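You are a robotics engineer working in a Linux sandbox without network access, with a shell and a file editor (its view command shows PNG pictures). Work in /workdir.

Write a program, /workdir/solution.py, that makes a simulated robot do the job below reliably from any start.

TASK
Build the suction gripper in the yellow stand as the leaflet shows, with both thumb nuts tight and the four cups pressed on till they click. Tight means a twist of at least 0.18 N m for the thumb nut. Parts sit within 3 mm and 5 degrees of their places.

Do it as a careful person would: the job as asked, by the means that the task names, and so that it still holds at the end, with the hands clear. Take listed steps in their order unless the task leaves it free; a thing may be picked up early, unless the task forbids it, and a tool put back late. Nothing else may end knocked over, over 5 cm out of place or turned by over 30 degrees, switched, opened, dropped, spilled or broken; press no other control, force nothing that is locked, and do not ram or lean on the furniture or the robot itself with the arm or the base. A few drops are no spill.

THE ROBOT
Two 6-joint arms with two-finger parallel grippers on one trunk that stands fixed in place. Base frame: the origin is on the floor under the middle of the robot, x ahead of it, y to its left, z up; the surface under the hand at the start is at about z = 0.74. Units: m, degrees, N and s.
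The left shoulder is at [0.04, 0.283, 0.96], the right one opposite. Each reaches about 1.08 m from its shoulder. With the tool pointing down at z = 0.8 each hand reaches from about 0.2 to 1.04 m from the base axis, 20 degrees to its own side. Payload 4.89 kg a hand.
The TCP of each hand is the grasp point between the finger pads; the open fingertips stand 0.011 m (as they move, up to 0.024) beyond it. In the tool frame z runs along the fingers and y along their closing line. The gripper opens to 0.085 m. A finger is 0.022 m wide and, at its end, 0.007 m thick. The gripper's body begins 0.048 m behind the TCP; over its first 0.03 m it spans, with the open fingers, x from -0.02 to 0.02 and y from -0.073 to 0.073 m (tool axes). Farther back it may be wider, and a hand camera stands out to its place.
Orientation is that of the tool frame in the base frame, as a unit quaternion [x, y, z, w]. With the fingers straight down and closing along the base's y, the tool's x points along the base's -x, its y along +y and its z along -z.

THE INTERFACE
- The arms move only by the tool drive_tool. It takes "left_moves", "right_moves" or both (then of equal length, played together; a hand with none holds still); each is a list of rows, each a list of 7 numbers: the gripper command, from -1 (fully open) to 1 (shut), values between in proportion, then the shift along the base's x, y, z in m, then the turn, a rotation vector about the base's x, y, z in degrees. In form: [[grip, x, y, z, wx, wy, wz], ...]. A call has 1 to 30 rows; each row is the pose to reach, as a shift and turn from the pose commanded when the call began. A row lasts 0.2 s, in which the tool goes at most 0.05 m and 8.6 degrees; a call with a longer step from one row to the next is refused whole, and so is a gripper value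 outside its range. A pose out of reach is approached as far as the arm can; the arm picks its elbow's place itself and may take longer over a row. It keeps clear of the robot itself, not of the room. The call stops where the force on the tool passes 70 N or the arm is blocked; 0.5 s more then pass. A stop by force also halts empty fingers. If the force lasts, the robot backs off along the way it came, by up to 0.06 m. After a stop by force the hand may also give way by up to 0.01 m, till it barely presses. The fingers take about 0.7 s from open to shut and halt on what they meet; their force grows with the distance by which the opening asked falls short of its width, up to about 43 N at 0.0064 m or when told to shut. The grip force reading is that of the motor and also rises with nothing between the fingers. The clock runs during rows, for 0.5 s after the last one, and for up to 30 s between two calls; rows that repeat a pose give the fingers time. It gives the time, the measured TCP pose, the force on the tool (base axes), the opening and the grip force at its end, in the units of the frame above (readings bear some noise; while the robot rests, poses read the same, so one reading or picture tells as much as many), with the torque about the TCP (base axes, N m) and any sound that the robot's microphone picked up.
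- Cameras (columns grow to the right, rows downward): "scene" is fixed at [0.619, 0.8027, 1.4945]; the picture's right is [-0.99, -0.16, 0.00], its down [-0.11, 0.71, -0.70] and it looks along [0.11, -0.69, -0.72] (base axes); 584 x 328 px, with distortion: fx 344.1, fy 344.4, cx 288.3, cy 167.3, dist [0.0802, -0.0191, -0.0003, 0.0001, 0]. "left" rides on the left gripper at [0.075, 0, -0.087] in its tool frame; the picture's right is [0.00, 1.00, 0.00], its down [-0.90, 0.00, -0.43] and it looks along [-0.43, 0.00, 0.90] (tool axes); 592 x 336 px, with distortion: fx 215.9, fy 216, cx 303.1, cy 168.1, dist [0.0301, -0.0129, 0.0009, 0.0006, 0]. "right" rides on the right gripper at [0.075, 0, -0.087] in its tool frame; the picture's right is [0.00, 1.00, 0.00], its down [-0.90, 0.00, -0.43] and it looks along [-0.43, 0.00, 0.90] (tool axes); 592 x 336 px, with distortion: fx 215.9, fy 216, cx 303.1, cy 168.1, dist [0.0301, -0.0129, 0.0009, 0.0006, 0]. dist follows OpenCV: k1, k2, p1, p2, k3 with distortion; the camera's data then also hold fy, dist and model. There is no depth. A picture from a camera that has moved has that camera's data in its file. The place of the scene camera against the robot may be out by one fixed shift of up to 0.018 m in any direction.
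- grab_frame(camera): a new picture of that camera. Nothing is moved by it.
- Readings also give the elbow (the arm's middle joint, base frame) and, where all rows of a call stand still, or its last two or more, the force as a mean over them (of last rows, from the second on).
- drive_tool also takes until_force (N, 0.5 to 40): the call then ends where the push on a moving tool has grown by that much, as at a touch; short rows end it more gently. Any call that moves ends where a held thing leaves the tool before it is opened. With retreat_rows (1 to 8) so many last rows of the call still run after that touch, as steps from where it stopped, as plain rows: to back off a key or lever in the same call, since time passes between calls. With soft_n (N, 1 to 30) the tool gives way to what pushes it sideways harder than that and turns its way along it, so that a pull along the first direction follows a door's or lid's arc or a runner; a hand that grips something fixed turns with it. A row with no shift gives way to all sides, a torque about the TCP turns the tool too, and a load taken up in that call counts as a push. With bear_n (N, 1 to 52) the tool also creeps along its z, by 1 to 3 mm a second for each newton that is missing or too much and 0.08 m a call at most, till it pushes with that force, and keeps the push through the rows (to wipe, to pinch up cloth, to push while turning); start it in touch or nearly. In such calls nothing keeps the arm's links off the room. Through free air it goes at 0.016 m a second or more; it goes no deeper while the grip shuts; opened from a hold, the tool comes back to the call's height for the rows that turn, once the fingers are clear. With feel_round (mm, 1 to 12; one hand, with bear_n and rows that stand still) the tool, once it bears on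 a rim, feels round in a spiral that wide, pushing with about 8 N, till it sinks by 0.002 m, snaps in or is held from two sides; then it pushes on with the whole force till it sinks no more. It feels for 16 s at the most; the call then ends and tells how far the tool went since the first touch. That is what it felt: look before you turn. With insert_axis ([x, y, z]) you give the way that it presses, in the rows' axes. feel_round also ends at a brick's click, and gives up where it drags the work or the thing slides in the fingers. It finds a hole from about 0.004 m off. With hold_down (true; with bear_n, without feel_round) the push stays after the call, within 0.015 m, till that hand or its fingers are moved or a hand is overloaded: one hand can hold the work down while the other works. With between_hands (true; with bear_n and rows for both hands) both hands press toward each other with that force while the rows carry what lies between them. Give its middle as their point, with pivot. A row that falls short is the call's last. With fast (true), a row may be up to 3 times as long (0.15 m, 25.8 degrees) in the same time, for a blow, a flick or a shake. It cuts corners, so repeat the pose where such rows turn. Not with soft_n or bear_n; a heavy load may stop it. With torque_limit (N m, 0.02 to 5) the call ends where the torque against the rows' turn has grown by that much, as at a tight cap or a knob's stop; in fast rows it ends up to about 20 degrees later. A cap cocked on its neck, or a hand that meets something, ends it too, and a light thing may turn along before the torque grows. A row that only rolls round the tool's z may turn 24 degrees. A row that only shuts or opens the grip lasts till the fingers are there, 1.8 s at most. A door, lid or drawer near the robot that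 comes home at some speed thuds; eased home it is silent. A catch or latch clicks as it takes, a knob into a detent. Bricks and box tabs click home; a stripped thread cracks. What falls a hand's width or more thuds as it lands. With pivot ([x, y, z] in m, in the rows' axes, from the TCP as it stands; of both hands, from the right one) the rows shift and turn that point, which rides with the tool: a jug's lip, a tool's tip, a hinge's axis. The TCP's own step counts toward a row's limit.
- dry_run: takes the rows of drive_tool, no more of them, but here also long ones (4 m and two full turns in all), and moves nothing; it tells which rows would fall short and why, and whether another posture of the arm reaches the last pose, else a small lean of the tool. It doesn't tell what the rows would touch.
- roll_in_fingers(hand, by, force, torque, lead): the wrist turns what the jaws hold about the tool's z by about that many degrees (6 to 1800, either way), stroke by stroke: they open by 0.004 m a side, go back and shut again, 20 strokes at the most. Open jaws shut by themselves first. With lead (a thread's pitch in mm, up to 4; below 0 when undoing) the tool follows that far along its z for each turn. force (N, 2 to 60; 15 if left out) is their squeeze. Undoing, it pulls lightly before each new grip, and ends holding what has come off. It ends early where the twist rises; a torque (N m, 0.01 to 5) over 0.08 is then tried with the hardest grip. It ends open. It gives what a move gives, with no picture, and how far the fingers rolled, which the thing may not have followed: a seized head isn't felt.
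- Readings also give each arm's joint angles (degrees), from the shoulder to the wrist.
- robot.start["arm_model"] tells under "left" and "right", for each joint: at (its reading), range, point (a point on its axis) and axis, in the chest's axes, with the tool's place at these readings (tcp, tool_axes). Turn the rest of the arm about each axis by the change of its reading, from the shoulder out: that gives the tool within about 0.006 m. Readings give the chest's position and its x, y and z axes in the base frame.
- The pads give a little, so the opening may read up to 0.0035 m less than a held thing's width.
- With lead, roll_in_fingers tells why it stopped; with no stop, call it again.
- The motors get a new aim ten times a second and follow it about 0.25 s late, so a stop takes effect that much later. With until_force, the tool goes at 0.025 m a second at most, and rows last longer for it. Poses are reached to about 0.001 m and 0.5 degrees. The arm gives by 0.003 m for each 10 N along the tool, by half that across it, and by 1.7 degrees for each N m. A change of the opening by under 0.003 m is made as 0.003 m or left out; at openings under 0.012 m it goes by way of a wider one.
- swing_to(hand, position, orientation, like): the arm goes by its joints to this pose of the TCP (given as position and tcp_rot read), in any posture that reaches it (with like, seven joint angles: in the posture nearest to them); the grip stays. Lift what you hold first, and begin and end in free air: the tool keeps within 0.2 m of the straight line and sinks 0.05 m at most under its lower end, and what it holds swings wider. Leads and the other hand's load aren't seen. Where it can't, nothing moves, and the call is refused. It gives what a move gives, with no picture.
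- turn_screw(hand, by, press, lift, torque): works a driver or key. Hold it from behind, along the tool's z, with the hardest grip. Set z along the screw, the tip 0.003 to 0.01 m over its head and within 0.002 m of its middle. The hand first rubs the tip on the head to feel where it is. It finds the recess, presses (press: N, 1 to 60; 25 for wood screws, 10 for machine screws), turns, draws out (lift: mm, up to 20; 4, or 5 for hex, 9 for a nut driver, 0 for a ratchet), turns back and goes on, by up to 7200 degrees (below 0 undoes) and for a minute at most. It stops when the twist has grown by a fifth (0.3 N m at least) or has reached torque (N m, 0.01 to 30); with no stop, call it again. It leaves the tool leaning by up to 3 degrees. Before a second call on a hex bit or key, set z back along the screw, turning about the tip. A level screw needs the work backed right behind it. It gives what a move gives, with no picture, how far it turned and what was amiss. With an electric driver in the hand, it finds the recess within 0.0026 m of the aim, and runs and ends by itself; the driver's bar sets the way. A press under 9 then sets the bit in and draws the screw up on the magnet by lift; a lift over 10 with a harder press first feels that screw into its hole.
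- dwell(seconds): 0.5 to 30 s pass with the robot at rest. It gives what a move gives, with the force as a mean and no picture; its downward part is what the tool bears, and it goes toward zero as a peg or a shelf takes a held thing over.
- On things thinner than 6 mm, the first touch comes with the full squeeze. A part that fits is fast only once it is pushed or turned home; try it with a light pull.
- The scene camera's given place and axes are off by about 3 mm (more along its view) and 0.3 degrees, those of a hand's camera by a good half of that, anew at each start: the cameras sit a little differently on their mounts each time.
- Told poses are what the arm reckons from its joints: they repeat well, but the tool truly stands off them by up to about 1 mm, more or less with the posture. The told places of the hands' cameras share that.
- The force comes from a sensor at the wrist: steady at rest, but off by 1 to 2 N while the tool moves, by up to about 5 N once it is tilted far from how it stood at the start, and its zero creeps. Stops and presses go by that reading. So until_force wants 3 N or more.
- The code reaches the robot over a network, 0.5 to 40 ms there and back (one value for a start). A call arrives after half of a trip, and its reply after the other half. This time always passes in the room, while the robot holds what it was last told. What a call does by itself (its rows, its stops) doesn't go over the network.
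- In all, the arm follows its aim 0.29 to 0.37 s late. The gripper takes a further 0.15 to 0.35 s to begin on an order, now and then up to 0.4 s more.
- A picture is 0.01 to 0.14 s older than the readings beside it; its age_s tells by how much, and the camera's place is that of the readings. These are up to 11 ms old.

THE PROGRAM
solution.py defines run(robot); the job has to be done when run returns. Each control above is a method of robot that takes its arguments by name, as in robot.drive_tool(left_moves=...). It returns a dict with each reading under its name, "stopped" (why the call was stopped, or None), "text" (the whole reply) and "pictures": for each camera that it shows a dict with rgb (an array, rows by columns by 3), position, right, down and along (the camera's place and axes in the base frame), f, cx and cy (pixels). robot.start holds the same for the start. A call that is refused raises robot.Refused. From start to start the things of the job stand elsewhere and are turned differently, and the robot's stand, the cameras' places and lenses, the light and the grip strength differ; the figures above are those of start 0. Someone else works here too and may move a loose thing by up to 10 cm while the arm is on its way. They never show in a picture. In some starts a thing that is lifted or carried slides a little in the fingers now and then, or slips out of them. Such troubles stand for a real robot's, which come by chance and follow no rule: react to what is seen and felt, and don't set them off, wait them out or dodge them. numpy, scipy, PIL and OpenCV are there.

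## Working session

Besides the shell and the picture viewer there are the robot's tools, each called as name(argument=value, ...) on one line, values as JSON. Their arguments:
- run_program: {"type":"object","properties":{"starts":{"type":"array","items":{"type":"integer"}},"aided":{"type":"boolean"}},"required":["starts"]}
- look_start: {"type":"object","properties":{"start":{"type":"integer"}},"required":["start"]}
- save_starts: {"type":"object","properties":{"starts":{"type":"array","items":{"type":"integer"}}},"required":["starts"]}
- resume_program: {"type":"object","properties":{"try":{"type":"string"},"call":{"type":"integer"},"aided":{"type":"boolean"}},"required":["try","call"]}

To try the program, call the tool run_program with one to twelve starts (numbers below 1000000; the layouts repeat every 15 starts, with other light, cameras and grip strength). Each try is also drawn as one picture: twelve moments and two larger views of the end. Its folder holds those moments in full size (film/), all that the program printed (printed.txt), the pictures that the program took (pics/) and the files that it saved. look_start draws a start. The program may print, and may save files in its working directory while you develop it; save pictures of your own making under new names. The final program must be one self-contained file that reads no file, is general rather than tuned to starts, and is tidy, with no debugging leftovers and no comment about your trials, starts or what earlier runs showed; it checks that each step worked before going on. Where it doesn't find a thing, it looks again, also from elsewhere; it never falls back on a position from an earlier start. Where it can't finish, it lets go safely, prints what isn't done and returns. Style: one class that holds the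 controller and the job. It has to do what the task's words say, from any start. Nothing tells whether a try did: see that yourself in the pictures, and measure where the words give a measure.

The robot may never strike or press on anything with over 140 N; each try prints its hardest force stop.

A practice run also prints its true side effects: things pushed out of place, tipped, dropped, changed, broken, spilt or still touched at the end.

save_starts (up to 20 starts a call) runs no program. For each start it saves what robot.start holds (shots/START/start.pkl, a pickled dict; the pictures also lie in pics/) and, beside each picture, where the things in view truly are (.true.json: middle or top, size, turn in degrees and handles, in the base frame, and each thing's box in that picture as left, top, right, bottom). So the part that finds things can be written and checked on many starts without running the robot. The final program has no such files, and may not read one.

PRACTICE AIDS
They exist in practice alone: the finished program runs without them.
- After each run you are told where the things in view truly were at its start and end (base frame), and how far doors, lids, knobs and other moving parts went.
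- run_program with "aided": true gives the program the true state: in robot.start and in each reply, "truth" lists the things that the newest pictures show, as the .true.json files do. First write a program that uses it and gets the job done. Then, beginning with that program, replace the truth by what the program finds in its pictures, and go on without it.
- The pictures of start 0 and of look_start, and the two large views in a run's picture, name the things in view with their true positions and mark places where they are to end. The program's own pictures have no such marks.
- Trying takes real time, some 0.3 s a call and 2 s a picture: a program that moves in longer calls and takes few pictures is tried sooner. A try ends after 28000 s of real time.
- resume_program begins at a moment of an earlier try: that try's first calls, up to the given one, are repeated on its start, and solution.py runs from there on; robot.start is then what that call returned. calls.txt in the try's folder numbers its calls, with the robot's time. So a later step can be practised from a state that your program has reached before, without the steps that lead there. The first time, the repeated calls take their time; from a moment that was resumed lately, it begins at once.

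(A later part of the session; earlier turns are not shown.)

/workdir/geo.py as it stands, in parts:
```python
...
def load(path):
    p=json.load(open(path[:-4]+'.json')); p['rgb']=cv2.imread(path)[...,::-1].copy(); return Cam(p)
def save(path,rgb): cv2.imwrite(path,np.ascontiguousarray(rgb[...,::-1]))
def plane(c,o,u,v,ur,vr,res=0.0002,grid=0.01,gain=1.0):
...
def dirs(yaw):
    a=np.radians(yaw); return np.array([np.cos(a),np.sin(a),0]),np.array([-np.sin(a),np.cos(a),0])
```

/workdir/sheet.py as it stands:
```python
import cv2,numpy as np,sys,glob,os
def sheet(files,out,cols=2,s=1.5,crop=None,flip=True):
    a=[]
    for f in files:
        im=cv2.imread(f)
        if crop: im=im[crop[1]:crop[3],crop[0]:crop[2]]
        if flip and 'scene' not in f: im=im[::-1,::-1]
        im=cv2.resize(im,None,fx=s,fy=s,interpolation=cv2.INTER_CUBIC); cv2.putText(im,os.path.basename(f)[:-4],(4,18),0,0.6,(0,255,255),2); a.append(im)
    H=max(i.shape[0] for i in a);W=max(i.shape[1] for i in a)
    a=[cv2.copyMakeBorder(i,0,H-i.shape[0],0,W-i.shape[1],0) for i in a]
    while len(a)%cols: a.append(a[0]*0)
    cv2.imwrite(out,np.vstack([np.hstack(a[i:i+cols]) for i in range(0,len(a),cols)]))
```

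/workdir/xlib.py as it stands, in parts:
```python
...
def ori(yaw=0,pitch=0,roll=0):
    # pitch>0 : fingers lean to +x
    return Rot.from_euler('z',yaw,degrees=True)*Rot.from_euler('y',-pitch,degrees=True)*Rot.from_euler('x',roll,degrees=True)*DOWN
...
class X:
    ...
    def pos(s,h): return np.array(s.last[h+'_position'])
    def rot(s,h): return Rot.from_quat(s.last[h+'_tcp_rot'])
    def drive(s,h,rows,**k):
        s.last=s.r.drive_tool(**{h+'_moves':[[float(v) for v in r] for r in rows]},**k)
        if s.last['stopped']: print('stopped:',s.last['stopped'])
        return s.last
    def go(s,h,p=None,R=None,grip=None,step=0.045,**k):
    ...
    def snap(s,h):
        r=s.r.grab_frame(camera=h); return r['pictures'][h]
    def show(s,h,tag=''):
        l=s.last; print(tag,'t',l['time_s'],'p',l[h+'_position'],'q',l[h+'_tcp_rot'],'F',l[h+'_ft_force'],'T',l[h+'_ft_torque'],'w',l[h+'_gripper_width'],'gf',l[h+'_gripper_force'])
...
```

View /workdir/pics/a.png

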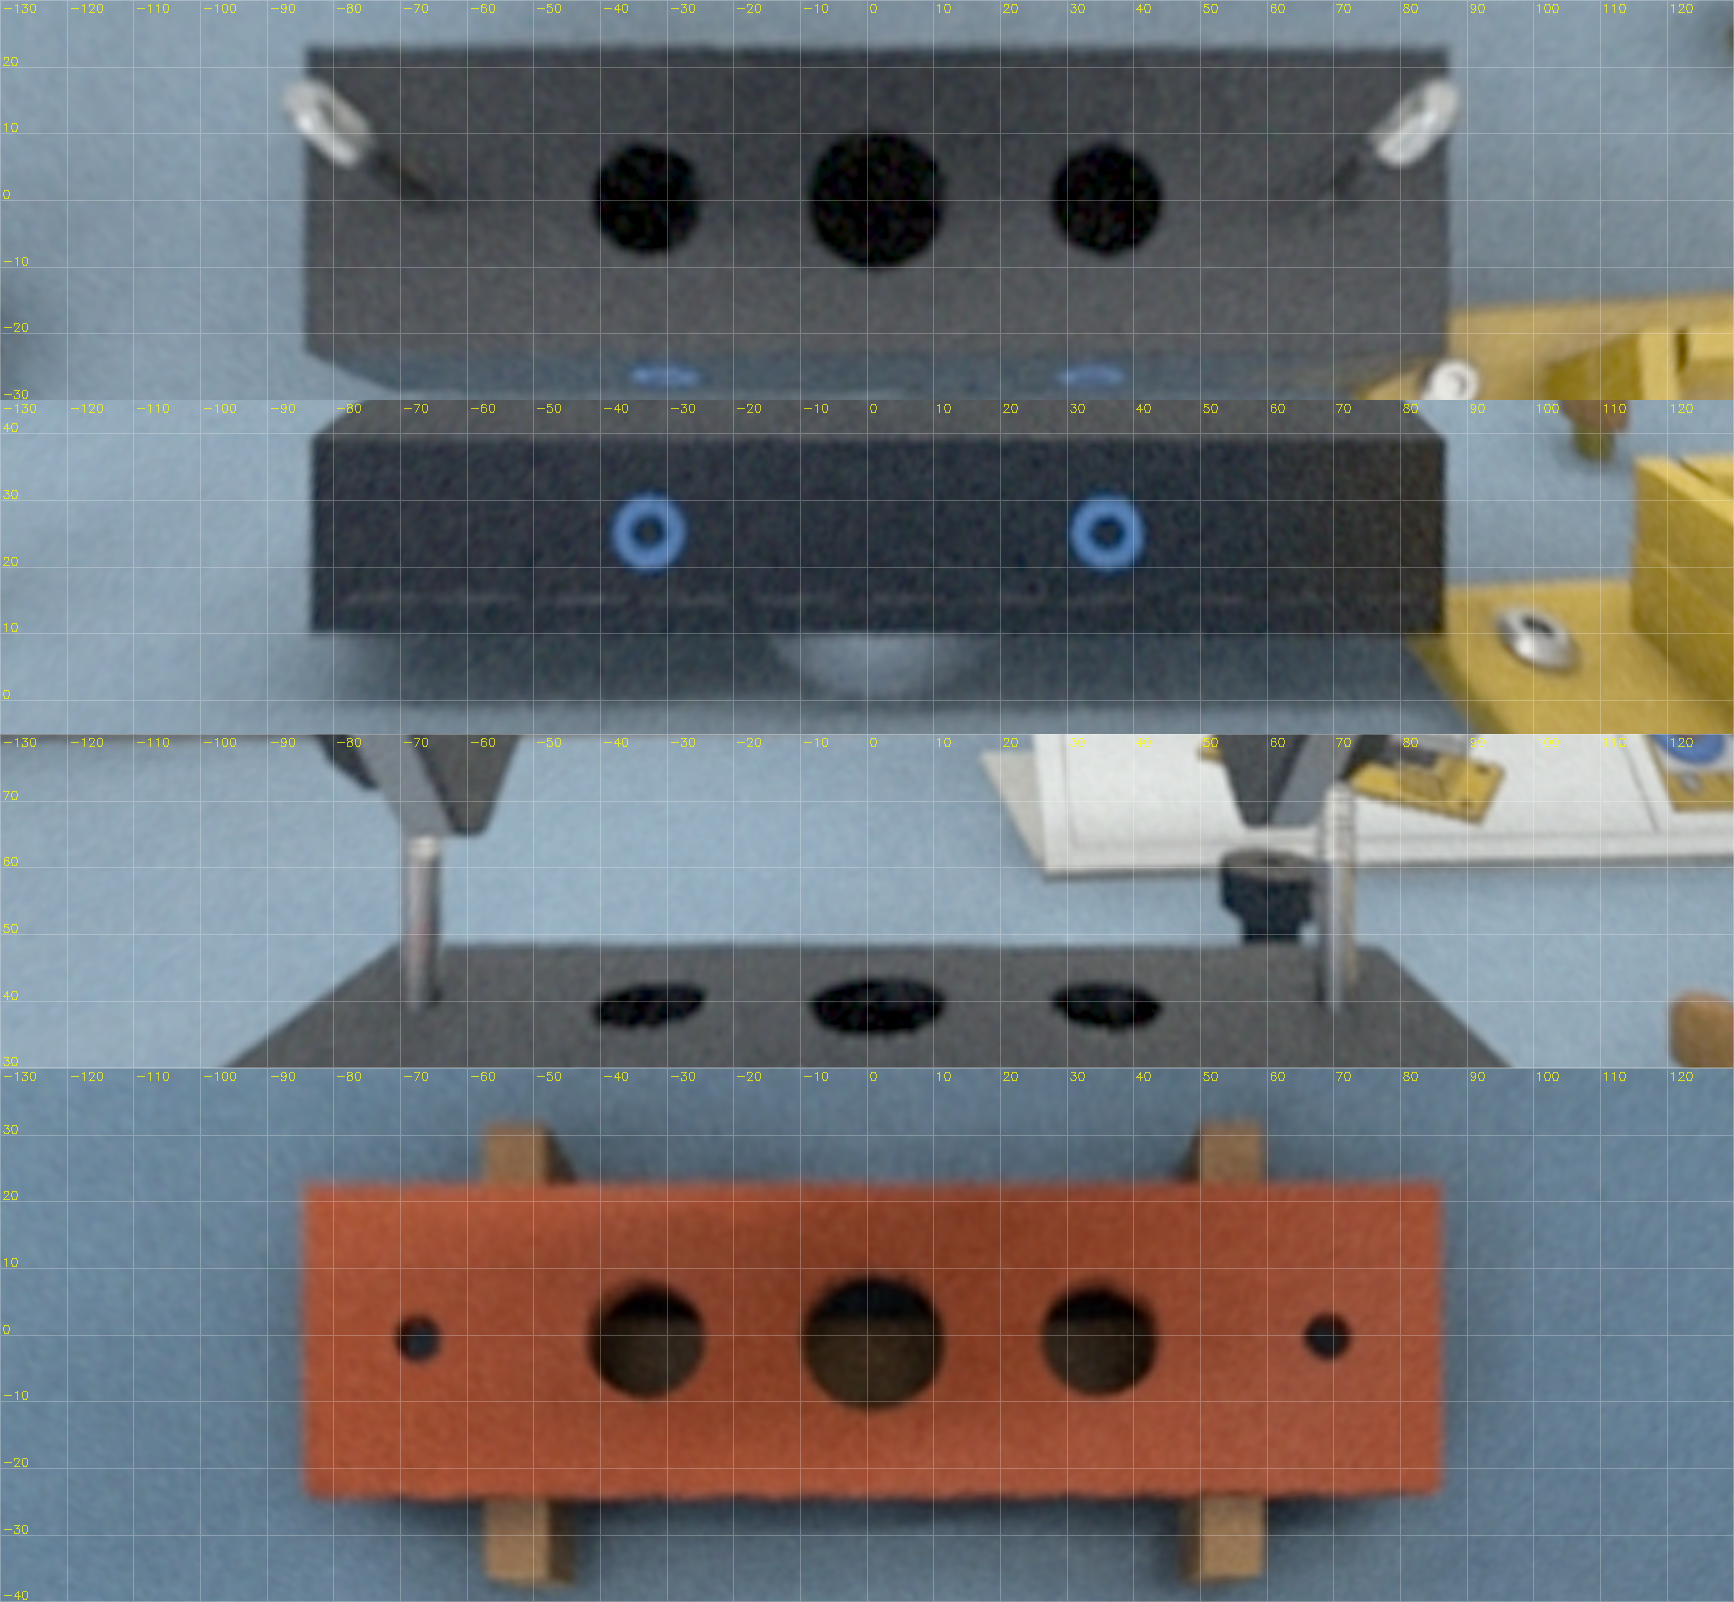

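View /workdir/pics/b.png

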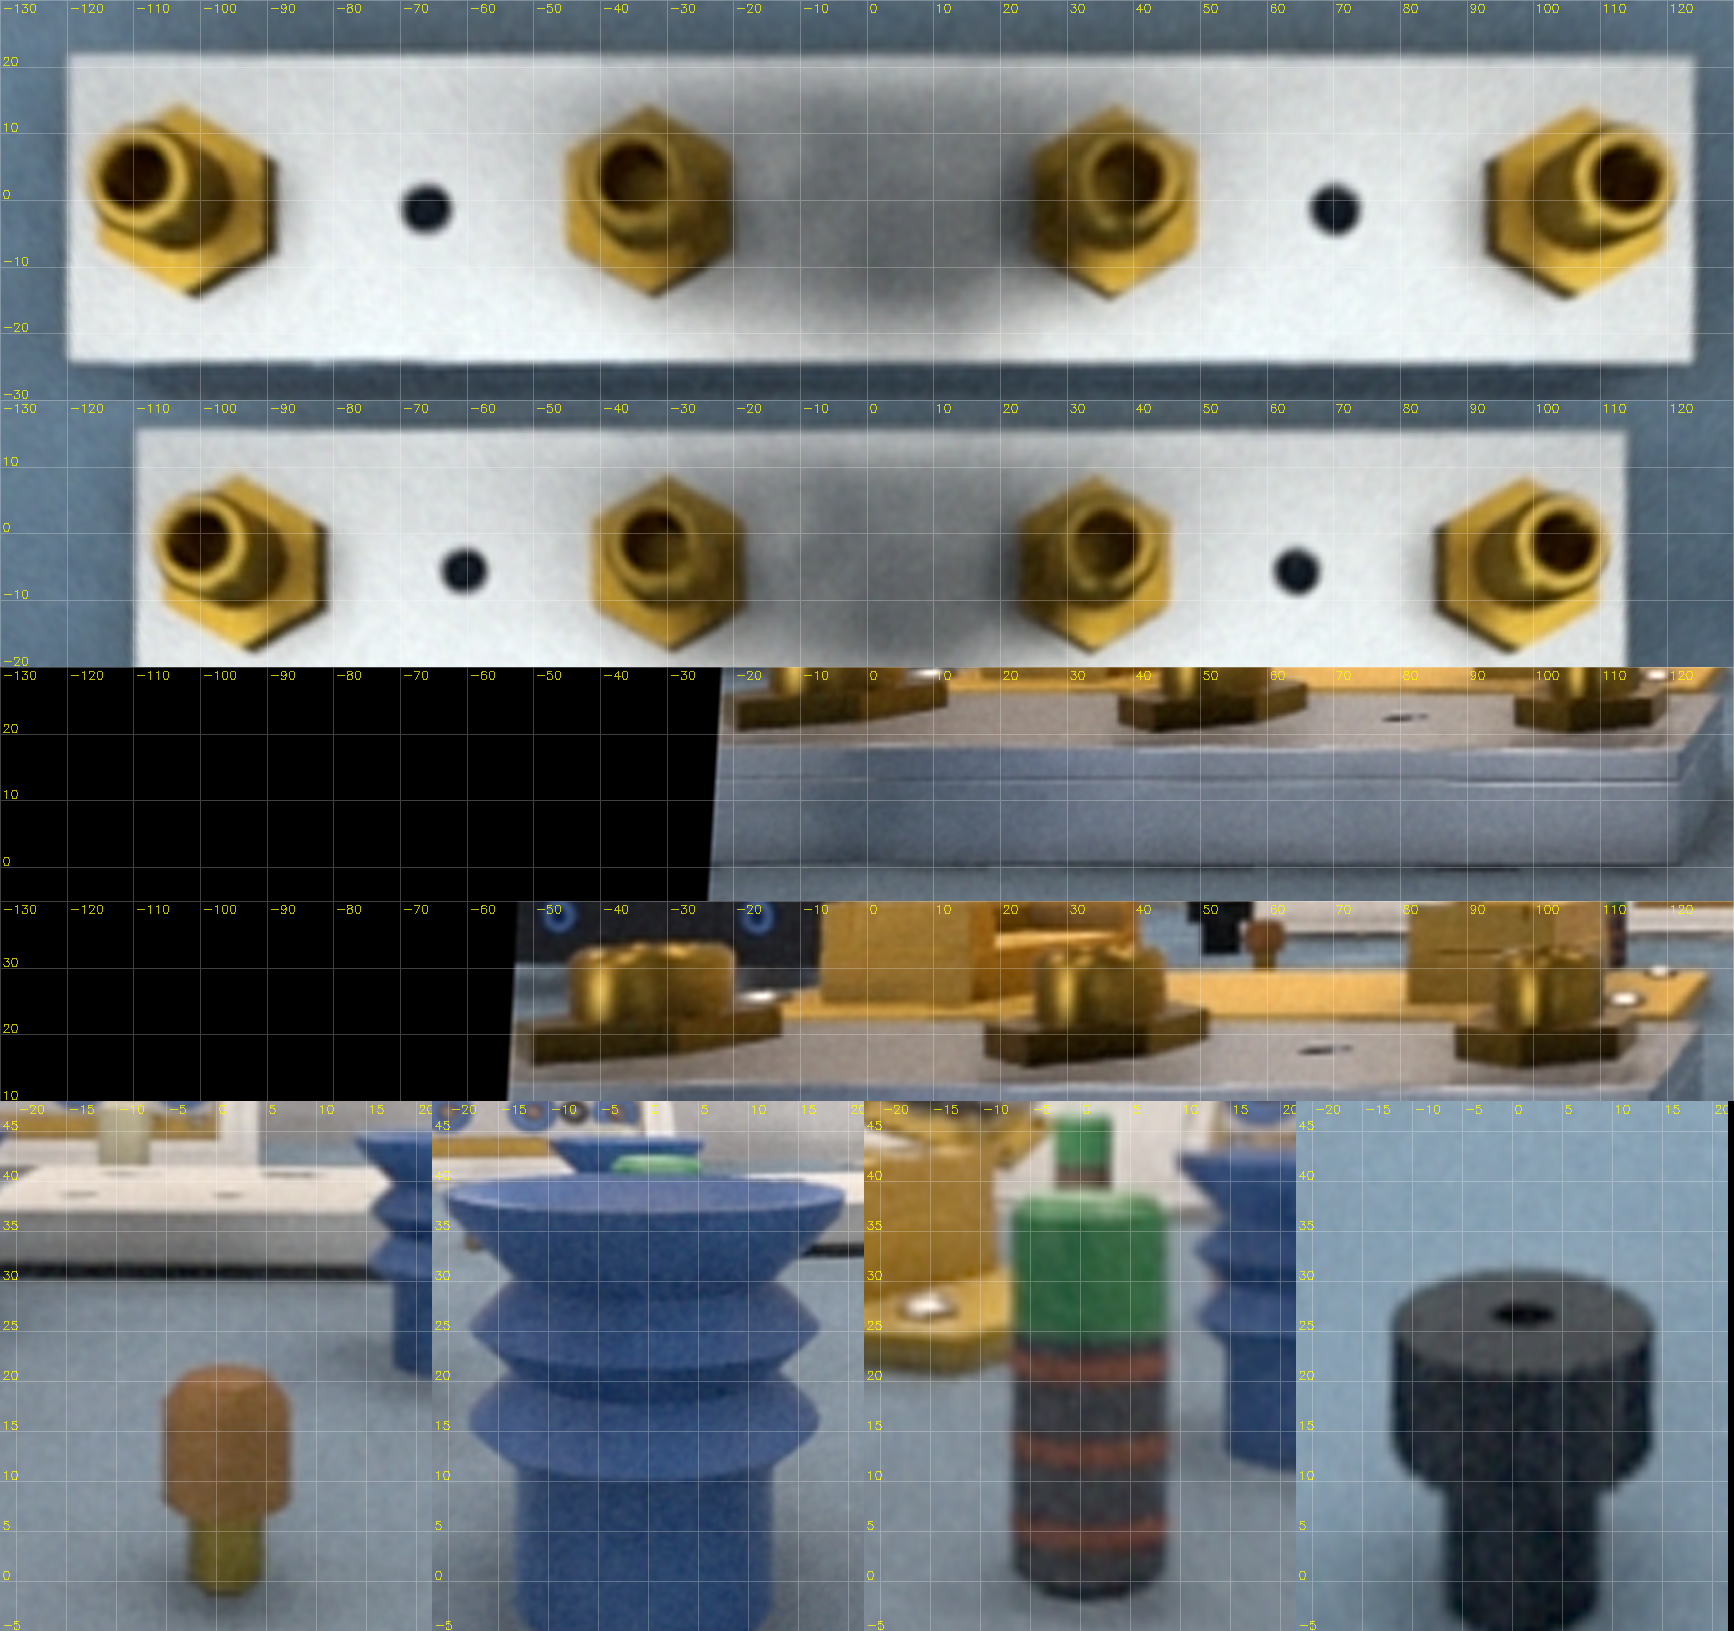

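```bash
cd /workdir; python3 -c "
from geo import *
L=lambda n:load(f'runs/004_start0/pics/{n}.png')
Z=[0,0,1]
a=[]
u,v=dirs(-90); o=np.array([0.85,0.10,0.74])
a.append(plane(L('003_left'),o+[0,0,0.008],u,v,(-.13,.13),(-.055,.055),0.00015))
a.append(plane(L('003_left'),o+[0,0,0.036],u,v,(-.13,.13),(-.04,.04),0.00015))
a.append(plane(L('008_left'),o-0.030*v,u,Z,(-.13,.13),(-.005,.055),0.00015))
save('pics/a.png',np.vstack(a))
"
```

```text
(no output)
```

View /workdir/pics/a.png

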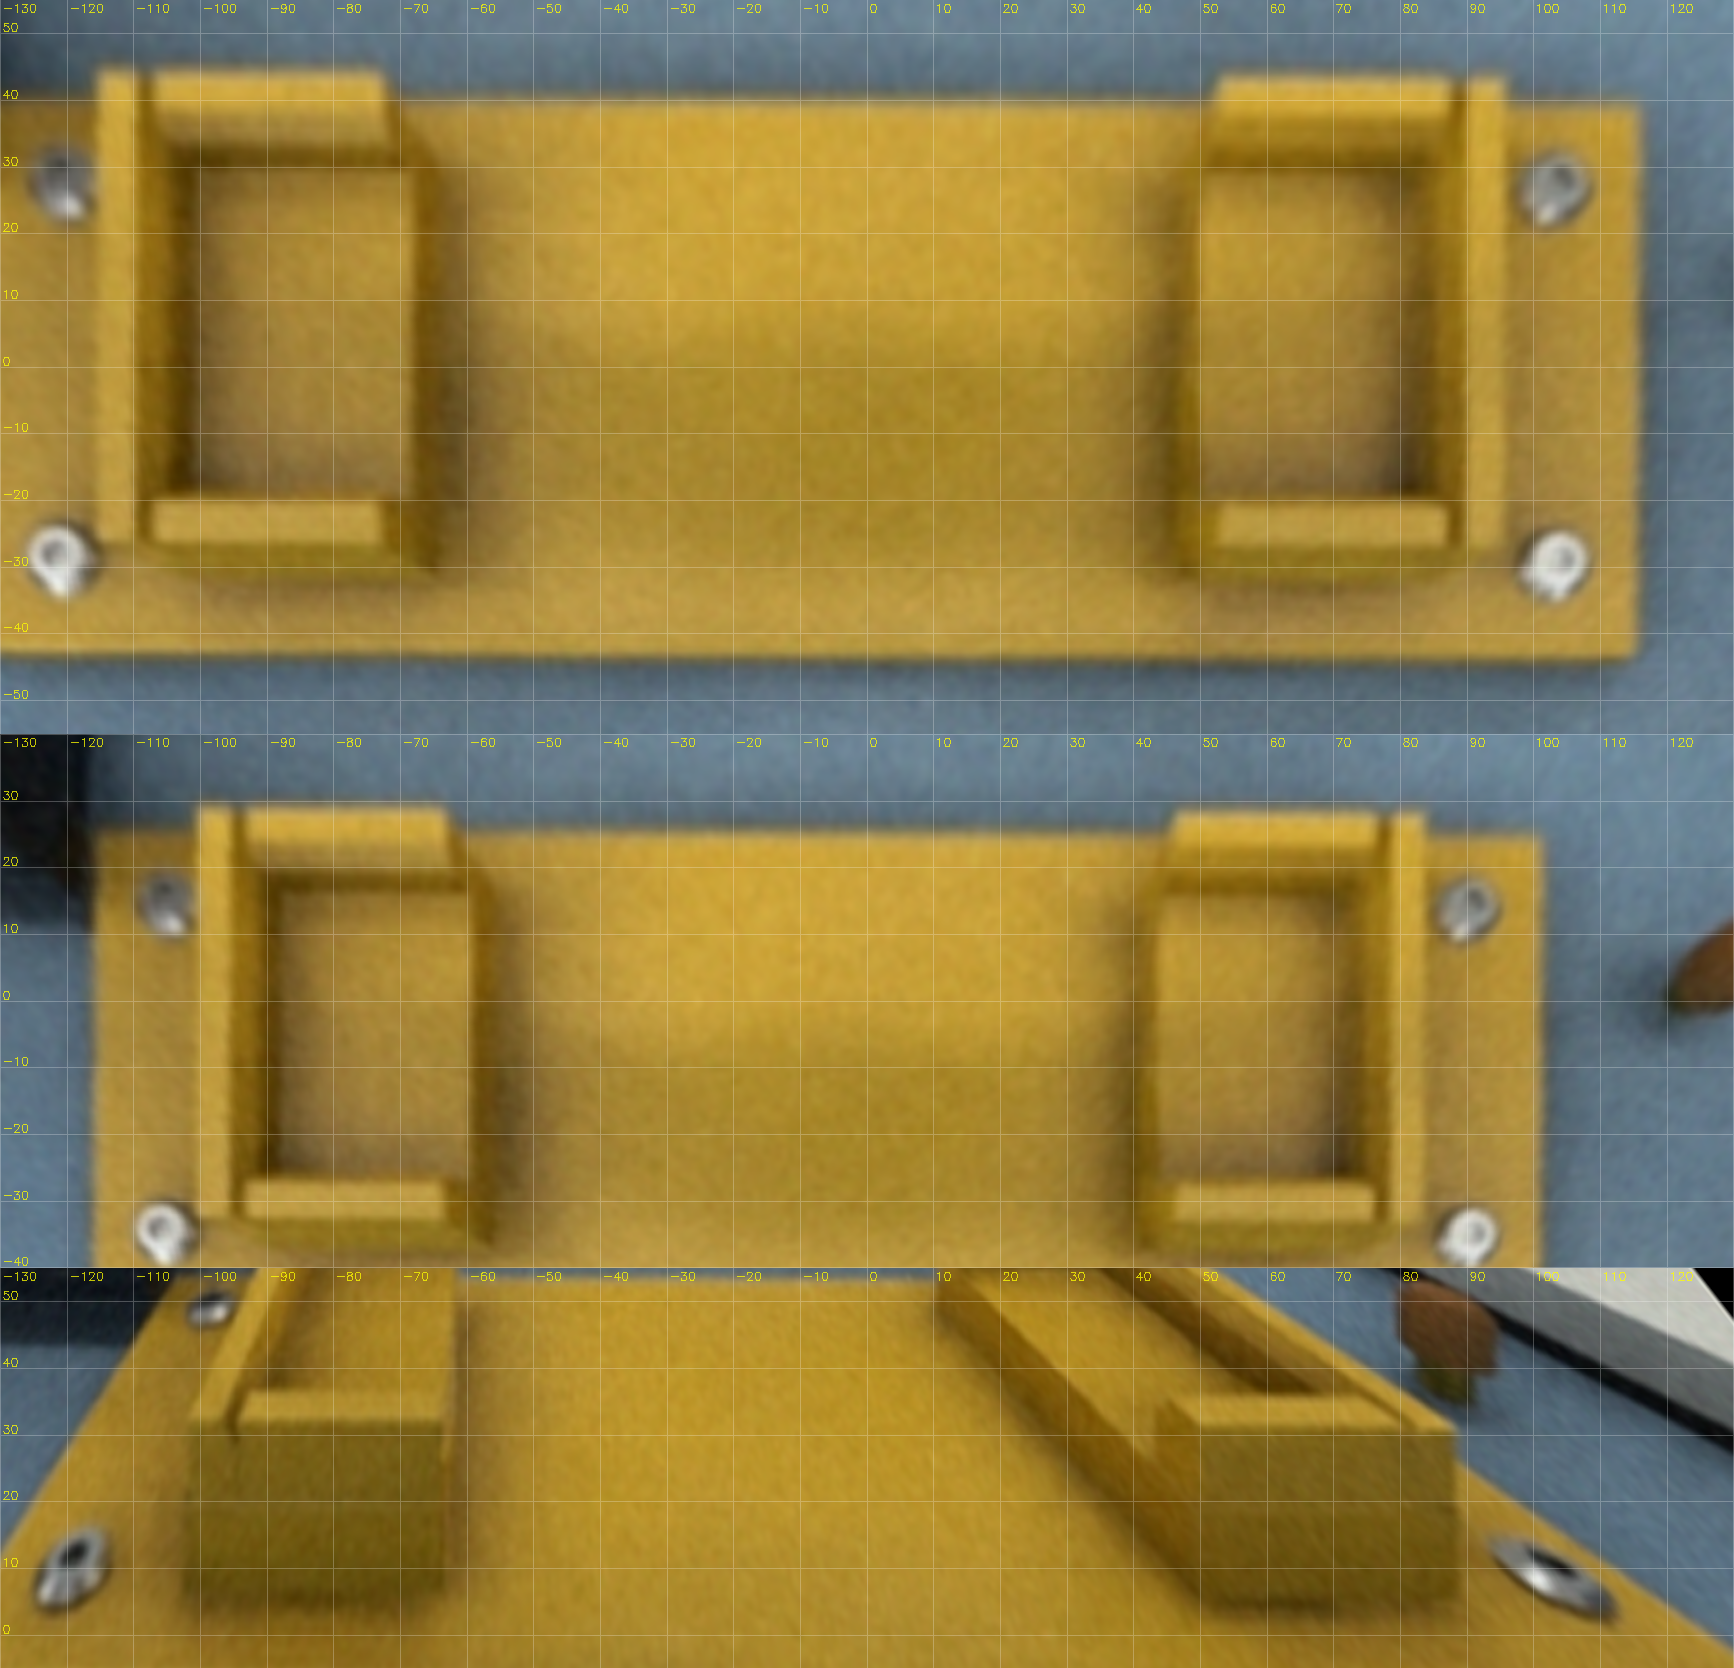

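```bash
cd /workdir; cat >> xlib.py <<'E'
def G(w): return 1-2*w/0.085
def still(x,h,n=3,grip=None,**k):
    if grip is not None: x.grip[h]=grip
    return x.drive(h,[[x.grip[h],0,0,0,0,0,0]]*n,**k)
def rel(x,h,d,n=1,w=(0,0,0),**k):
    return x.drive(h,[[x.grip[h],*(np.array(d)*(i+1)/n),*(np.array(w)*(i+1)/n)] for i in range(n)],**k)
def fine(x,h,p,R,grip=None):
    x.go(h,p,R,grip); still(x,h,2); x.go(h,p,R); still(x,h,2)
def extra(x):
    std=('time_s','left_','right_','chest','left joints','right joints')
    print('   >>',[l for l in x.last['text'].split('\n') if not l.startswith(std)], [k for k in x.last if not k.startswith(std)])
E
cat > e3.py <<'E'
def run(robot):
    x=X(robot); h='left'
    p=np.array([0.70,0.30,0.80])
    x.go(h,p,ori()); x.show(h,'arrive')
    for i in range(3): still(x,h,1); x.show(h,'still')
    rel(x,h,[0.0003,0,0]); x.show(h,'+0.3'); rel(x,h,[0.0003,0,0]); x.show(h,'+0.3'); rel(x,h,[-0.0006,0,0]); x.show(h,'-0.6')
    for w in (0.085,0.06,0.046,0.026,0.013,0.0):
        x.go(h,[0.7,0.3,0.775],ori(),grip=G(w)); still(x,h,3); x.show(h,f'w {w}')
        rel(x,h,[0,0,-0.03],15,until_force=3); x.show(h,'touch'); extra(x)
        still(x,h,3); x.show(h,'still')
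        rel(x,h,[0,0,0.003]); still(x,h,2); x.show(h,'up3')
        if w in (0.085,0.026,0.0): x.snap(h)
    x.go(h,[0.8,0.3,0.87],ori(-90),grip=G(0.07))
    R=ori(-94)
    fine(x,h,[0.906,0.318,0.83],R); x.snap(h)
    fine(x,h,[0.906,0.318,0.779],R); x.show(h,'at housing')
    still(x,h,1,grip=G(0.040)); x.show(h,'grip'); extra(x); x.snap(h)
    rel(x,h,[0,0,0.06],3); still(x,h,3); x.show(h,'lifted'); x.snap(h)
    R=ori(-90.2)
    fine(x,h,[0.849,0.111,0.83],R); x.show(h,'over'); x.snap(h)
    rel(x,h,[0,0,-0.05],15,until_force=8); x.show(h,'touch'); extra(x)
    still(x,h,3); x.show(h,'still'); x.snap(h)
    still(x,h,1,grip=G(0.065)); x.show(h,'open')
    rel(x,h,[0,0,0.07],3); still(x,h,2); x.snap(h)
    x.go(h,[0.7,0.4,0.95],ori(),grip=-1)
E
cat xlib.py e3.py > solution.py
```

```text
(no output)
```

run_program(starts=[0])

```text
start 0: the program ran to its end; ended at 90 s after 74 calls; force stops 0; side effects: none; picture: runs/005_start0/film.png
truly, at the start (base frame, m): ejector housing middle [0.906, 0.318, 0.777], turned 86.0 degrees; ejector cartridge middle [0.963, 0.034, 0.759], turned 144.0 degrees; ejector cartridge middle [0.721, -0.079, 0.759], turned 118.0 degrees; silencer middle [0.987, -0.103, 0.759], turned -165.0 degrees; gasket middle [0.783, 0.418, 0.756], turned -96.0 degrees; cup bar middle [0.717, 0.091, 0.756], turned 89.0 degrees; bronze strainer middle [0.789, -0.291, 0.75], turned 144.0 degrees; bronze strainer middle [0.939, 0.159, 0.75], turned 27.0 degrees; bronze strainer middle [0.679, -0.147, 0.75], turned 10.0 degrees; bronze strainer middle [0.867, -0.044, 0.75], turned 15.0 degrees; thumb nut middle [0.904, 0.486, 0.753], turned -138.0 degrees; thumb nut middle [1.008, 0.217, 0.753], turned 132.0 degrees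; bellows cup middle [0.638, 0.125, 0.76], turned 144.0 degrees; bellows cup middle [0.656, -0.066, 0.76], turned -85.0 degrees; bellows cup middle [0.787, -0.083, 0.76], turned 50.0 degrees; bellows cup middle [0.764, -0.188, 0.76], turned -42.0 degrees
truly, at the end (base frame, m): ejector housing middle [0.85, 0.11, 0.789], turned 90.0 degrees; ejector cartridge middle [0.963, 0.034, 0.759], turned 144.0 degrees; ejector cartridge middle [0.721, -0.079, 0.759], turned 118.0 degrees; silencer middle [0.987, -0.103, 0.759], turned -165.0 degrees; gasket middle [0.783, 0.418, 0.756], turned -96.0 degrees; cup bar middle [0.717, 0.091, 0.756], turned 89.0 degrees; bronze strainer middle [0.789, -0.291, 0.75], turned 144.0 degrees; bronze strainer middle [0.939, 0.159, 0.75], turned 27.0 degrees; bronze strainer middle [0.679, -0.147, 0.75], turned 10.0 degrees; bronze strainer middle [0.867, -0.044, 0.75], turned 15.0 degrees; thumb nut middle [0.904, 0.486, 0.753], turned -138.0 degrees; thumb nut middle [1.008, 0.217, 0.753], turned 132.0 degrees; bellows cup middle [0.638, 0.125, 0.76], turned 144.0 degrees; bellows cup middle [0.656, -0.066, 0.76], turned -85.0 degrees; bellows cup middle [0.787, -0.083, 0.76], turned 50.0 degrees; bellows cup middle [0.764, -0.188, 0.76], turned -42.0 degrees
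 'text', 'stopped in row 8 (left hand)', 'pictures']
still t 47.2 p [0.7001, 0.3005, 0.7643] q [0.001, 1.0, 0.0, 0.0] F [0.5, 0.1, 0.2] T [-0.03, 0.04, 0.01] w 0.0131 gf 0.0
up3 t 49.1 p [0.7001, 0.3005, 0.7672] q [0.001, 1.0, 0.0, 0.0] F [0.2, 0.2, -0.4] T [-0.04, 0.02, -0.02] w 0.0131 gf 0.0
w 0.0 t 51.9 p [0.7001, 0.2996, 0.7753] q [0.001, 1.0, 0.0, 0.0] F [0.6, 0.0, -0.3] T [0.0, 0.07, -0.01] w 0.0 gf 31.4
stopped: stopped in row 8 (left hand): the force on the tool changed by as much as was asked; the commanded pose now lies on the row's line, as far along as the tool got
touch t 54.0 p [0.6994, 0.2994, 0.764] q [0.001, 1.0, 0.0, 0.0] F [0.5, 0.2, 0.8] T [-0.03, 0.06, 0.0] w 0.0 gf 30.7
   >> ["stopped in row 8 (left hand): the force on the tool changed by as much as was asked; the commanded pose now lies on the row's line, as far along as the tool got"] ['stopped', 'text', 'stopped in row 8 (left hand)', 'pictures']
still t 55.2 p [0.6995, 0.2994, 0.764] q [0.001, 1.0, 0.0, 0.0] F [0.7, 0.0, 0.5] T [0.0, 0.1, 0.01] w 0.0 gf 30.3
up3 t 57.2 p [0.6994, 0.2993, 0.7669] q [0.001, 1.0, 0.0, 0.0] F [0.5, -0.2, -0.1] T [0.02, 0.06, 0.0] w 0.0 gf 30.7
at housing t 68.7 p [0.9061, 0.3184, 0.7795] q [0.73, 0.683, -0.001, -0.002] F [0.3, 0.2, 0.0] T [-0.05, 0.04, 0.01] w 0.0708 gf 0.0
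grip t 70.8 p [0.9063, 0.3184, 0.7795] q [0.73, 0.683, 0.001, 0.0] F [-0.4, 0.7, -0.1] T [-0.1, -0.03, 0.0] w 0.046 gf 33.9
   >> [] ['stopped', 'text', 'pictures']
lifted t 73.3 p [0.9064, 0.3179, 0.8389] q [0.73, 0.683, 0.001, -0.001] F [0.3, 0.3, -4.6] T [-0.05, 0.02, -0.01] w 0.046 gf 34.0
over t 78.0 p [0.8491, 0.1111, 0.83] q [0.71, 0.705, 0.0, 0.002] F [0.3, 0.2, -4.4] T [0.0, 0.05, 0.0] w 0.046 gf 33.7
stopped: stopped in row 15 (left hand): the force on the tool changed by as much as was asked; the commanded pose now lies on the row's line, as far along as the tool got
touch t 81.5 p [0.8493, 0.1107, 0.7915] q [0.708, 0.706, 0.002, 0.0] F [0.9, -0.3, -2.1] T [0.13, 0.07, 0.15] w 0.046 gf 34.1
   >> ["stopped in row 15 (left hand): the force on the tool changed by as much as was asked; the commanded pose now lies on the row's line, as far along as the tool got"] ['stopped', 'text', 'stopped in row 15 (left hand)', 'pictures']
still t 82.7 p [0.8494, 0.1107, 0.7915] q [0.707, 0.707, 0.001, 0.0] F [4.5, -2.5, -3.5] T [0.02, -0.16, 0.04] w 0.046 gf 33.9
open t 84.4 p [0.8494, 0.1106, 0.7916] q [0.707, 0.707, 0.001, 0.0] F [0.3, 0.4, 0.0] T [-0.06, 0.04, 0.01] w 0.0655 gf 0.0
```

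```bash
cd /workdir; d=$(ls -d runs/* | tail -1); echo $d; cat $d/printed.txt; tail -3 $d/calls.txt; python3 -c "
from sheet import *
f=sorted(glob.glob('$d/pics/*.png'))[3:]
sheet(f,'pics/c0.png',3,1)
"
```

```text
runs/005_start0
arrive t 2.3 p [0.6997, 0.3006, 0.7997] q [0.001, 1.0, -0.001, -0.002] F [0.1, -0.1, 0.2] T [-0.02, -0.02, 0.0] w 0.0851 gf 0.0
still t 3.1 p [0.6998, 0.3006, 0.7998] q [0.001, 1.0, 0.0, 0.0] F [0.0, -0.1, 0.5] T [-0.01, -0.01, 0.0] w 0.0851 gf 0.0
still t 4.0 p [0.6999, 0.3006, 0.7998] q [0.001, 1.0, 0.0, 0.0] F [-0.2, -0.1, 0.3] T [-0.01, -0.05, 0.01] w 0.0851 gf 0.1
still t 4.9 p [0.6999, 0.3007, 0.7998] q [0.001, 1.0, 0.0, 0.0] F [-0.1, -0.1, 0.5] T [-0.01, -0.03, 0.01] w 0.0851 gf 0.0
+0.3 t 5.7 p [0.6998, 0.3007, 0.7998] q [0.001, 1.0, 0.0, 0.0] F [-0.1, 0.0, 0.5] T [-0.01, -0.03, 0.0] w 0.0851 gf 0.1
+0.3 t 6.6 p [0.6999, 0.3006, 0.7998] q [0.001, 1.0, 0.0, 0.0] F [0.0, -0.2, 0.4] T [0.01, -0.02, 0.01] w 0.0851 gf 0.0
-0.6 t 7.5 p [0.6998, 0.3006, 0.7998] q [0.001, 1.0, 0.0, 0.0] F [0.0, -0.1, 0.3] T [-0.02, -0.02, 0.0] w 0.0851 gf 0.1
w 0.085 t 9.6 p [0.7004, 0.2996, 0.7753] q [0.001, 1.0, 0.0, 0.0] F [-0.4, 0.2, 0.5] T [-0.03, -0.06, 0.01] w 0.0851 gf 0.1
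stopped: stopped in row 15 (left hand): the force on the tool changed by as much as was asked; the commanded pose now lies on the row's line, as far along as the tool got
touch t 13.0 p [0.7005, 0.2994, 0.7508] q [0.001, 1.0, 0.0, 0.0] F [0.4, 0.1, 0.7] T [-0.02, 0.04, 0.01] w 0.0851 gf 0.1
   >> ["stopped in row 15 (left hand): the force on the tool changed by as much as was asked; the commanded pose now lies on the row's line, as far along as the tool got"] ['stopped', 'text', 'stopped in row 15 (left hand)', 'pictures']
still t 14.3 p [0.7005, 0.2994, 0.7508] q [0.001, 1.0, 0.0, 0.0] F [0.2, 0.1, 0.4] T [-0.02, 0.01, 0.0] w 0.0851 gf 0.1
up3 t 16.2 p [0.7006, 0.2995, 0.7539] q [0.001, 1.0, 0.0, 0.0] F [0.0, 0.1, -0.1] T [-0.03, -0.01, -0.01] w 0.0851 gf 0.1
w 0.06 t 19.0 p [0.6997, 0.3002, 0.7749] q [-0.004, 1.0, 0.0, 0.0] F [0.4, 0.2, -0.5] T [-0.02, 0.07, -0.01] w 0.0605 gf 0.1
stopped: stopped in row 10 (left hand): the force on the tool changed by as much as was asked; the commanded pose now lies on the row's line, as far along as the tool got
touch t 21.6 p [0.6992, 0.3, 0.7588] q [-0.004, 1.0, 0.0, 0.0] F [0.2, 0.1, 1.2] T [-0.02, 0.02, 0.02] w 0.0605 gf 0.2
   >> ["stopped in row 10 (left hand): the force on the tool changed by as much as was asked; the commanded pose now lies on the row's line, as far along as the tool got"] ['stopped', 'text', 'stopped in row 10 (left hand)', 'pictures']
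still t 22.9 p [0.6992, 0.3, 0.7588] q [-0.004, 1.0, 0.0, 0.0] F [0.6, 0.2, 0.7] T [-0.02, 0.1, 0.0] w 0.0605 gf 0.5
up3 t 24.8 p [0.6991, 0.2999, 0.7618] q [-0.004, 1.0, 0.0, 0.0] F [0.2, 0.5, -0.1] T [-0.08, 0.02, 0.0] w 0.0605 gf 0.0
w 0.046 t 27.6 p [0.7003, 0.3002, 0.7746] q [0.001, 1.0, 0.0, 0.0] F [0.5, 0.0, 0.0] T [0.01, 0.06, 0.0] w 0.0465 gf 0.1
stopped: stopped in row 9 (left hand): the force on the tool changed by as much as was asked; the commanded pose now lies on the row's line, as far along as the tool got
touch t 29.9 p [0.7005, 0.2999, 0.7614] q [0.001, 1.0, 0.0, 0.0] F [0.3, 0.5, 1.1] T [-0.07, 0.02, 0.01] w 0.0465 gf 0.1
   >> ["stopped in row 9 (left hand): the force on the tool changed by as much as was asked; the commanded pose now lies on the row's line, as far along as the tool got"] ['stopped', 'text', 'stopped in row 9 (left hand)', 'pictures']
still t 31.1 p [0.7005, 0.2999, 0.7614] q [0.001, 1.0, 0.0, 0.0] F [0.3, 0.1, 0.5] T [-0.03, 0.04, 0.01] w 0.0465 gf 0.1
up3 t 33.0 p [0.7008, 0.2996, 0.7645] q [0.001, 1.0, 0.0, 0.0] F [0.5, 0.5, 0.1] T [-0.08, 0.07, 0.0] w 0.0465 gf 0.0
w 0.026 t 35.8 p [0.6997, 0.3008, 0.7744] q [0.001, 1.0, 0.0, 0.0] F [0.4, 0.2, -0.7] T [-0.04, 0.04, -0.02] w 0.0265 gf 0.0
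stopped: stopped in row 8 (left hand): the force on the tool changed by as much as was asked; the commanded pose now lies on the row's line, as far along as the tool got
touch t 37.9 p [0.6997, 0.3006, 0.7638] q [0.001, 1.0, 0.0, 0.0] F [0.4, 0.4, 0.4] T [-0.06, 0.04, 0.02] w 0.0265 gf 0.0
   >> ["stopped in row 8 (left hand): the force on the tool changed by as much as was asked; the commanded pose now lies on the row's line, as far along as the tool got"] ['stopped', 'text', 'stopped in row 8 (left hand)', 'pictures']
still t 39.2 p [0.6997, 0.3006, 0.7638] q [0.001, 1.0, 0.0, 0.0] F [0.2, 0.1, 0.2] T [-0.01, 0.02, 0.02] w 0.0265 gf 0.1
up3 t 41.1 p [0.6998, 0.3006, 0.7668] q [0.001, 1.0, 0.0, 0.0] F [0.5, 0.1, 0.3] T [-0.02, 0.05, 0.0] w 0.0265 gf 0.1
w 0.013 t 43.9 p [0.7, 0.2996, 0.7749] q [0.001, 1.0, 0.0, 0.0] F [0.1, 0.5, -0.3] T [-0.08, 0.0, -0.01] w 0.0131 gf 0.2
stopped: stopped in row 8 (left hand): the force on the tool changed by as much as was asked; the commanded pose now lies on the row's line, as far along as the tool got
touch t 45.9 p [0.7001, 0.3005, 0.7643] q [0.001, 1.0, 0.0, 0.0] F [0.4, 0.0, 0.7] T [-0.02, 0.02, 0.0] w 0.0131 gf 0.1
   >> ["stopped in row 8 (left hand): the force on the tool changed by as much as was asked; the commanded pose now lies on the row's line, as far along as the tool got"] ['stopped', 'text', 'stopped in row 8 (left hand)', 'pictures']
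still t 47.2 p [0.7001, 0.3005, 0.7643] q [0.001, 1.0, 0.0, 0.0] F [0.5, 0.1, 0.2] T [-0.03, 0.04, 0.01] w 0.0131 gf 0.0
up3 t 49.1 p [0.7001, 0.3005, 0.7672] q [0.001, 1.0, 0.0, 0.0] F [0.2, 0.2, -0.4] T [-0.04, 0.02, -0.02] w 0.0131 gf 0.0
w 0.0 t 51.9 p [0.7001, 0.2996, 0.7753] q [0.001, 1.0, 0.0, 0.0] F [0.6, 0.0, -0.3] T [0.0, 0.07, -0.01] w 0.0 gf 31.4
stopped: stopped in row 8 (left hand): the force on the tool changed by as much as was asked; the commanded pose now lies on the row's line, as far along as the tool got
touch t 54.0 p [0.6994, 0.2994, 0.764] q [0.001, 1.0, 0.0, 0.0] F [0.5, 0.2, 0.8] T [-0.03, 0.06, 0.0] w 0.0 gf 30.7
   >> ["stopped in row 8 (left hand): the force on the tool changed by as much as was asked; the commanded pose now lies on the row's line, as far along as the tool got"] ['stopped', 'text', 'stopped in row 8 (left hand)', 'pictures']
still t 55.2 p [0.6995, 0.2994, 0.764] q [0.001, 1.0, 0.0, 0.0] F [0.7, 0.0, 0.5] T [0.0, 0.1, 0.01] w 0.0 gf 30.3
up3 t 57.2 p [0.6994, 0.2993, 0.7669] q [0.001, 1.0, 0.0, 0.0] F [0.5, -0.2, -0.1] T [0.02, 0.06, 0.0] w 0.0 gf 30.7
at housing t 68.7 p [0.9061, 0.3184, 0.7795] q [0.73, 0.683, -0.001, -0.002] F [0.3, 0.2, 0.0] T [-0.05, 0.04, 0.01] w 0.0708 gf 0.0
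grip t 70.8 p [0.9063, 0.3184, 0.7795] q [0.73, 0.683, 0.001, 0.0] F [-0.4, 0.7, -0.1] T [-0.1, -0.03, 0.0] w 0.046 gf 33.9
   >> [] ['stopped', 'text', 'pictures']
lifted t 73.3 p [0.9064, 0.3179, 0.8389] q [0.73, 0.683, 0.001, -0.001] F [0.3, 0.3, -4.6] T [-0.05, 0.02, -0.01] w 0.046 gf 34.0
over t 78.0 p [0.8491, 0.1111, 0.83] q [0.71, 0.705, 0.0, 0.002] F [0.3, 0.2, -4.4] T [0.0, 0.05, 0.0] w 0.046 gf 33.7
stopped: stopped in row 15 (left hand): the force on the tool changed by as much as was asked; the commanded pose now lies on the row's line, as far along as the tool got
touch t 81.5 p [0.8493, 0.1107, 0.7915] q [0.708, 0.706, 0.002, 0.0] F [0.9, -0.3, -2.1] T [0.13, 0.07, 0.15] w 0.046 gf 34.1
   >> ["stopped in row 15 (left hand): the force on the tool changed by as much as was asked; the commanded pose now lies on the row's line, as far along as the tool got"] ['stopped', 'text', 'stopped in row 15 (left hand)', 'pictures']
still t 82.7 p [0.8494, 0.1107, 0.7915] q [0.707, 0.707, 0.001, 0.0] F [4.5, -2.5, -3.5] T [0.02, -0.16, 0.04] w 0.046 gf 33.9
open t 84.4 p [0.8494, 0.1106, 0.7916] q [0.707, 0.707, 0.001, 0.0] F [0.3, 0.4, 0.0] T [-0.06, 0.04, 0.01] w 0.0655 gf 0.0
72 86.8 s drive_tool
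73 86.8 s grab_frame
74 89.8 s drive_tool
```

View /workdir/pics/c0.png

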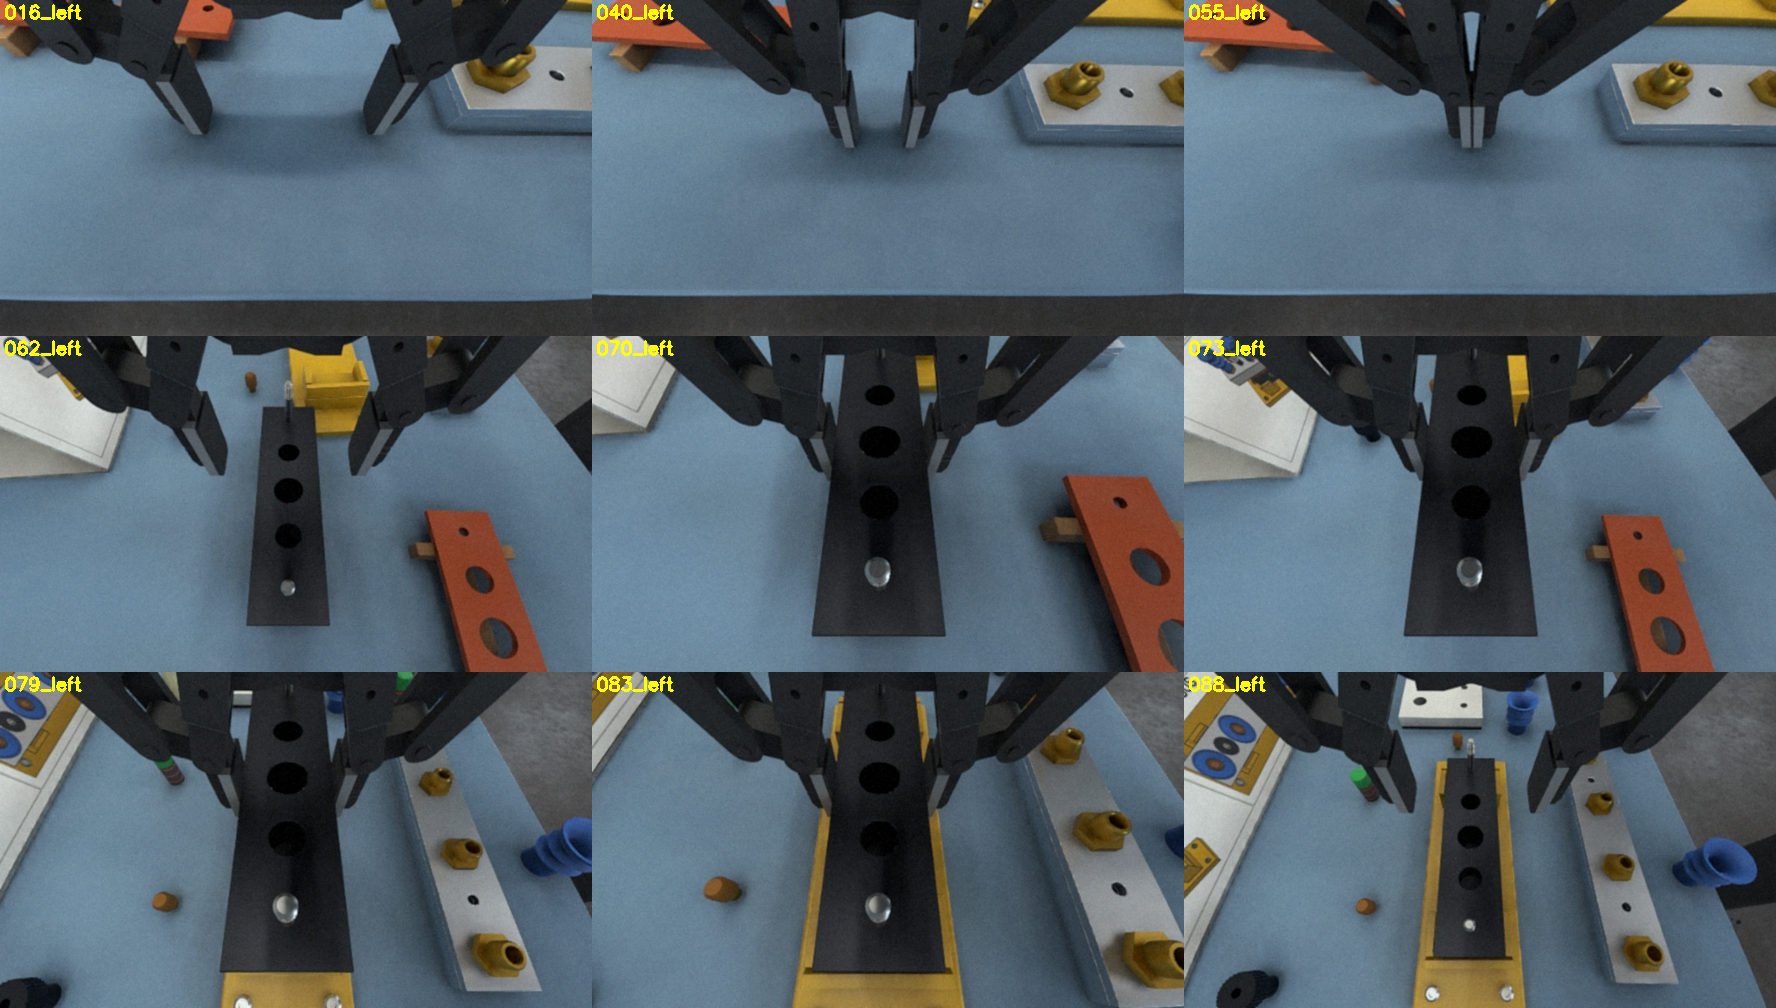

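```bash
cd /workdir; cat > e4.py <<'E'
def run(robot):
    x=X(robot); h='left'
    cp=x.pos(h); cR=x.rot(h)
    def mv(p,R,settle=2,tag='',n=None,**k):
        nonlocal cp,cR
        d=np.array(p)-cp; w=(R*cR.inv()).as_rotvec(degrees=True)
        n=n or max(1,int(np.ceil(np.linalg.norm(d)/0.045)),int(np.ceil(np.linalg.norm(w)/8)))
        x.drive(h,[[-1,*(d*min(1,(i+1)/n)),*(w*min(1,(i+1)/n))] for i in range(n+settle)],**k)
        cp=np.array(p); cR=R
        print(tag,'cmd',np.round((cp-P)*1000,2),'meas',np.round((x.pos(h)-P)*1000,2),'err',np.round((x.pos(h)-cp)*1000,2),'rot err',np.round((x.rot(h)*cR.inv()).as_rotvec(degrees=True),2),x.last['left_joint angles'])
    P=np.array([0.85,0.11,0.85]); R=ori(-90)
    mv(P,R)
    for ax in range(3):
        for s in [0.3,0.6,0.9,1.2,1.5,2,1.5,1.2,0.9,0.6,0.3,0,-0.5,0]:
            mv(P+np.eye(3)[ax]*s/1000,R,1,'xyz'[ax])
    for s in [0.2,0.4,0.6,0.8,1,0.8,0.6,0.4,0.2,0]: mv(P,ori(-90+s),1,f'yaw{s}')
    for d in ([10,0,0],[-10,0,0],[0,10,0],[0,-10,0],[0,0,10],[0,0,-10],[0,0,30]):
        mv(P+np.array(d)/1000,R,0); mv(P,R,2,'from '+str(d))
    mv(P+[0,0,0.03],R,0); mv(P,R,2,'slow',n=15)
    for i in range(5): mv(P-[0,0,0.002*(i+1)],R,1,'down')
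    mv(P,R,8,'long settle')
E
cat xlib.py e4.py > solution.py
```

```text
(no output)
```

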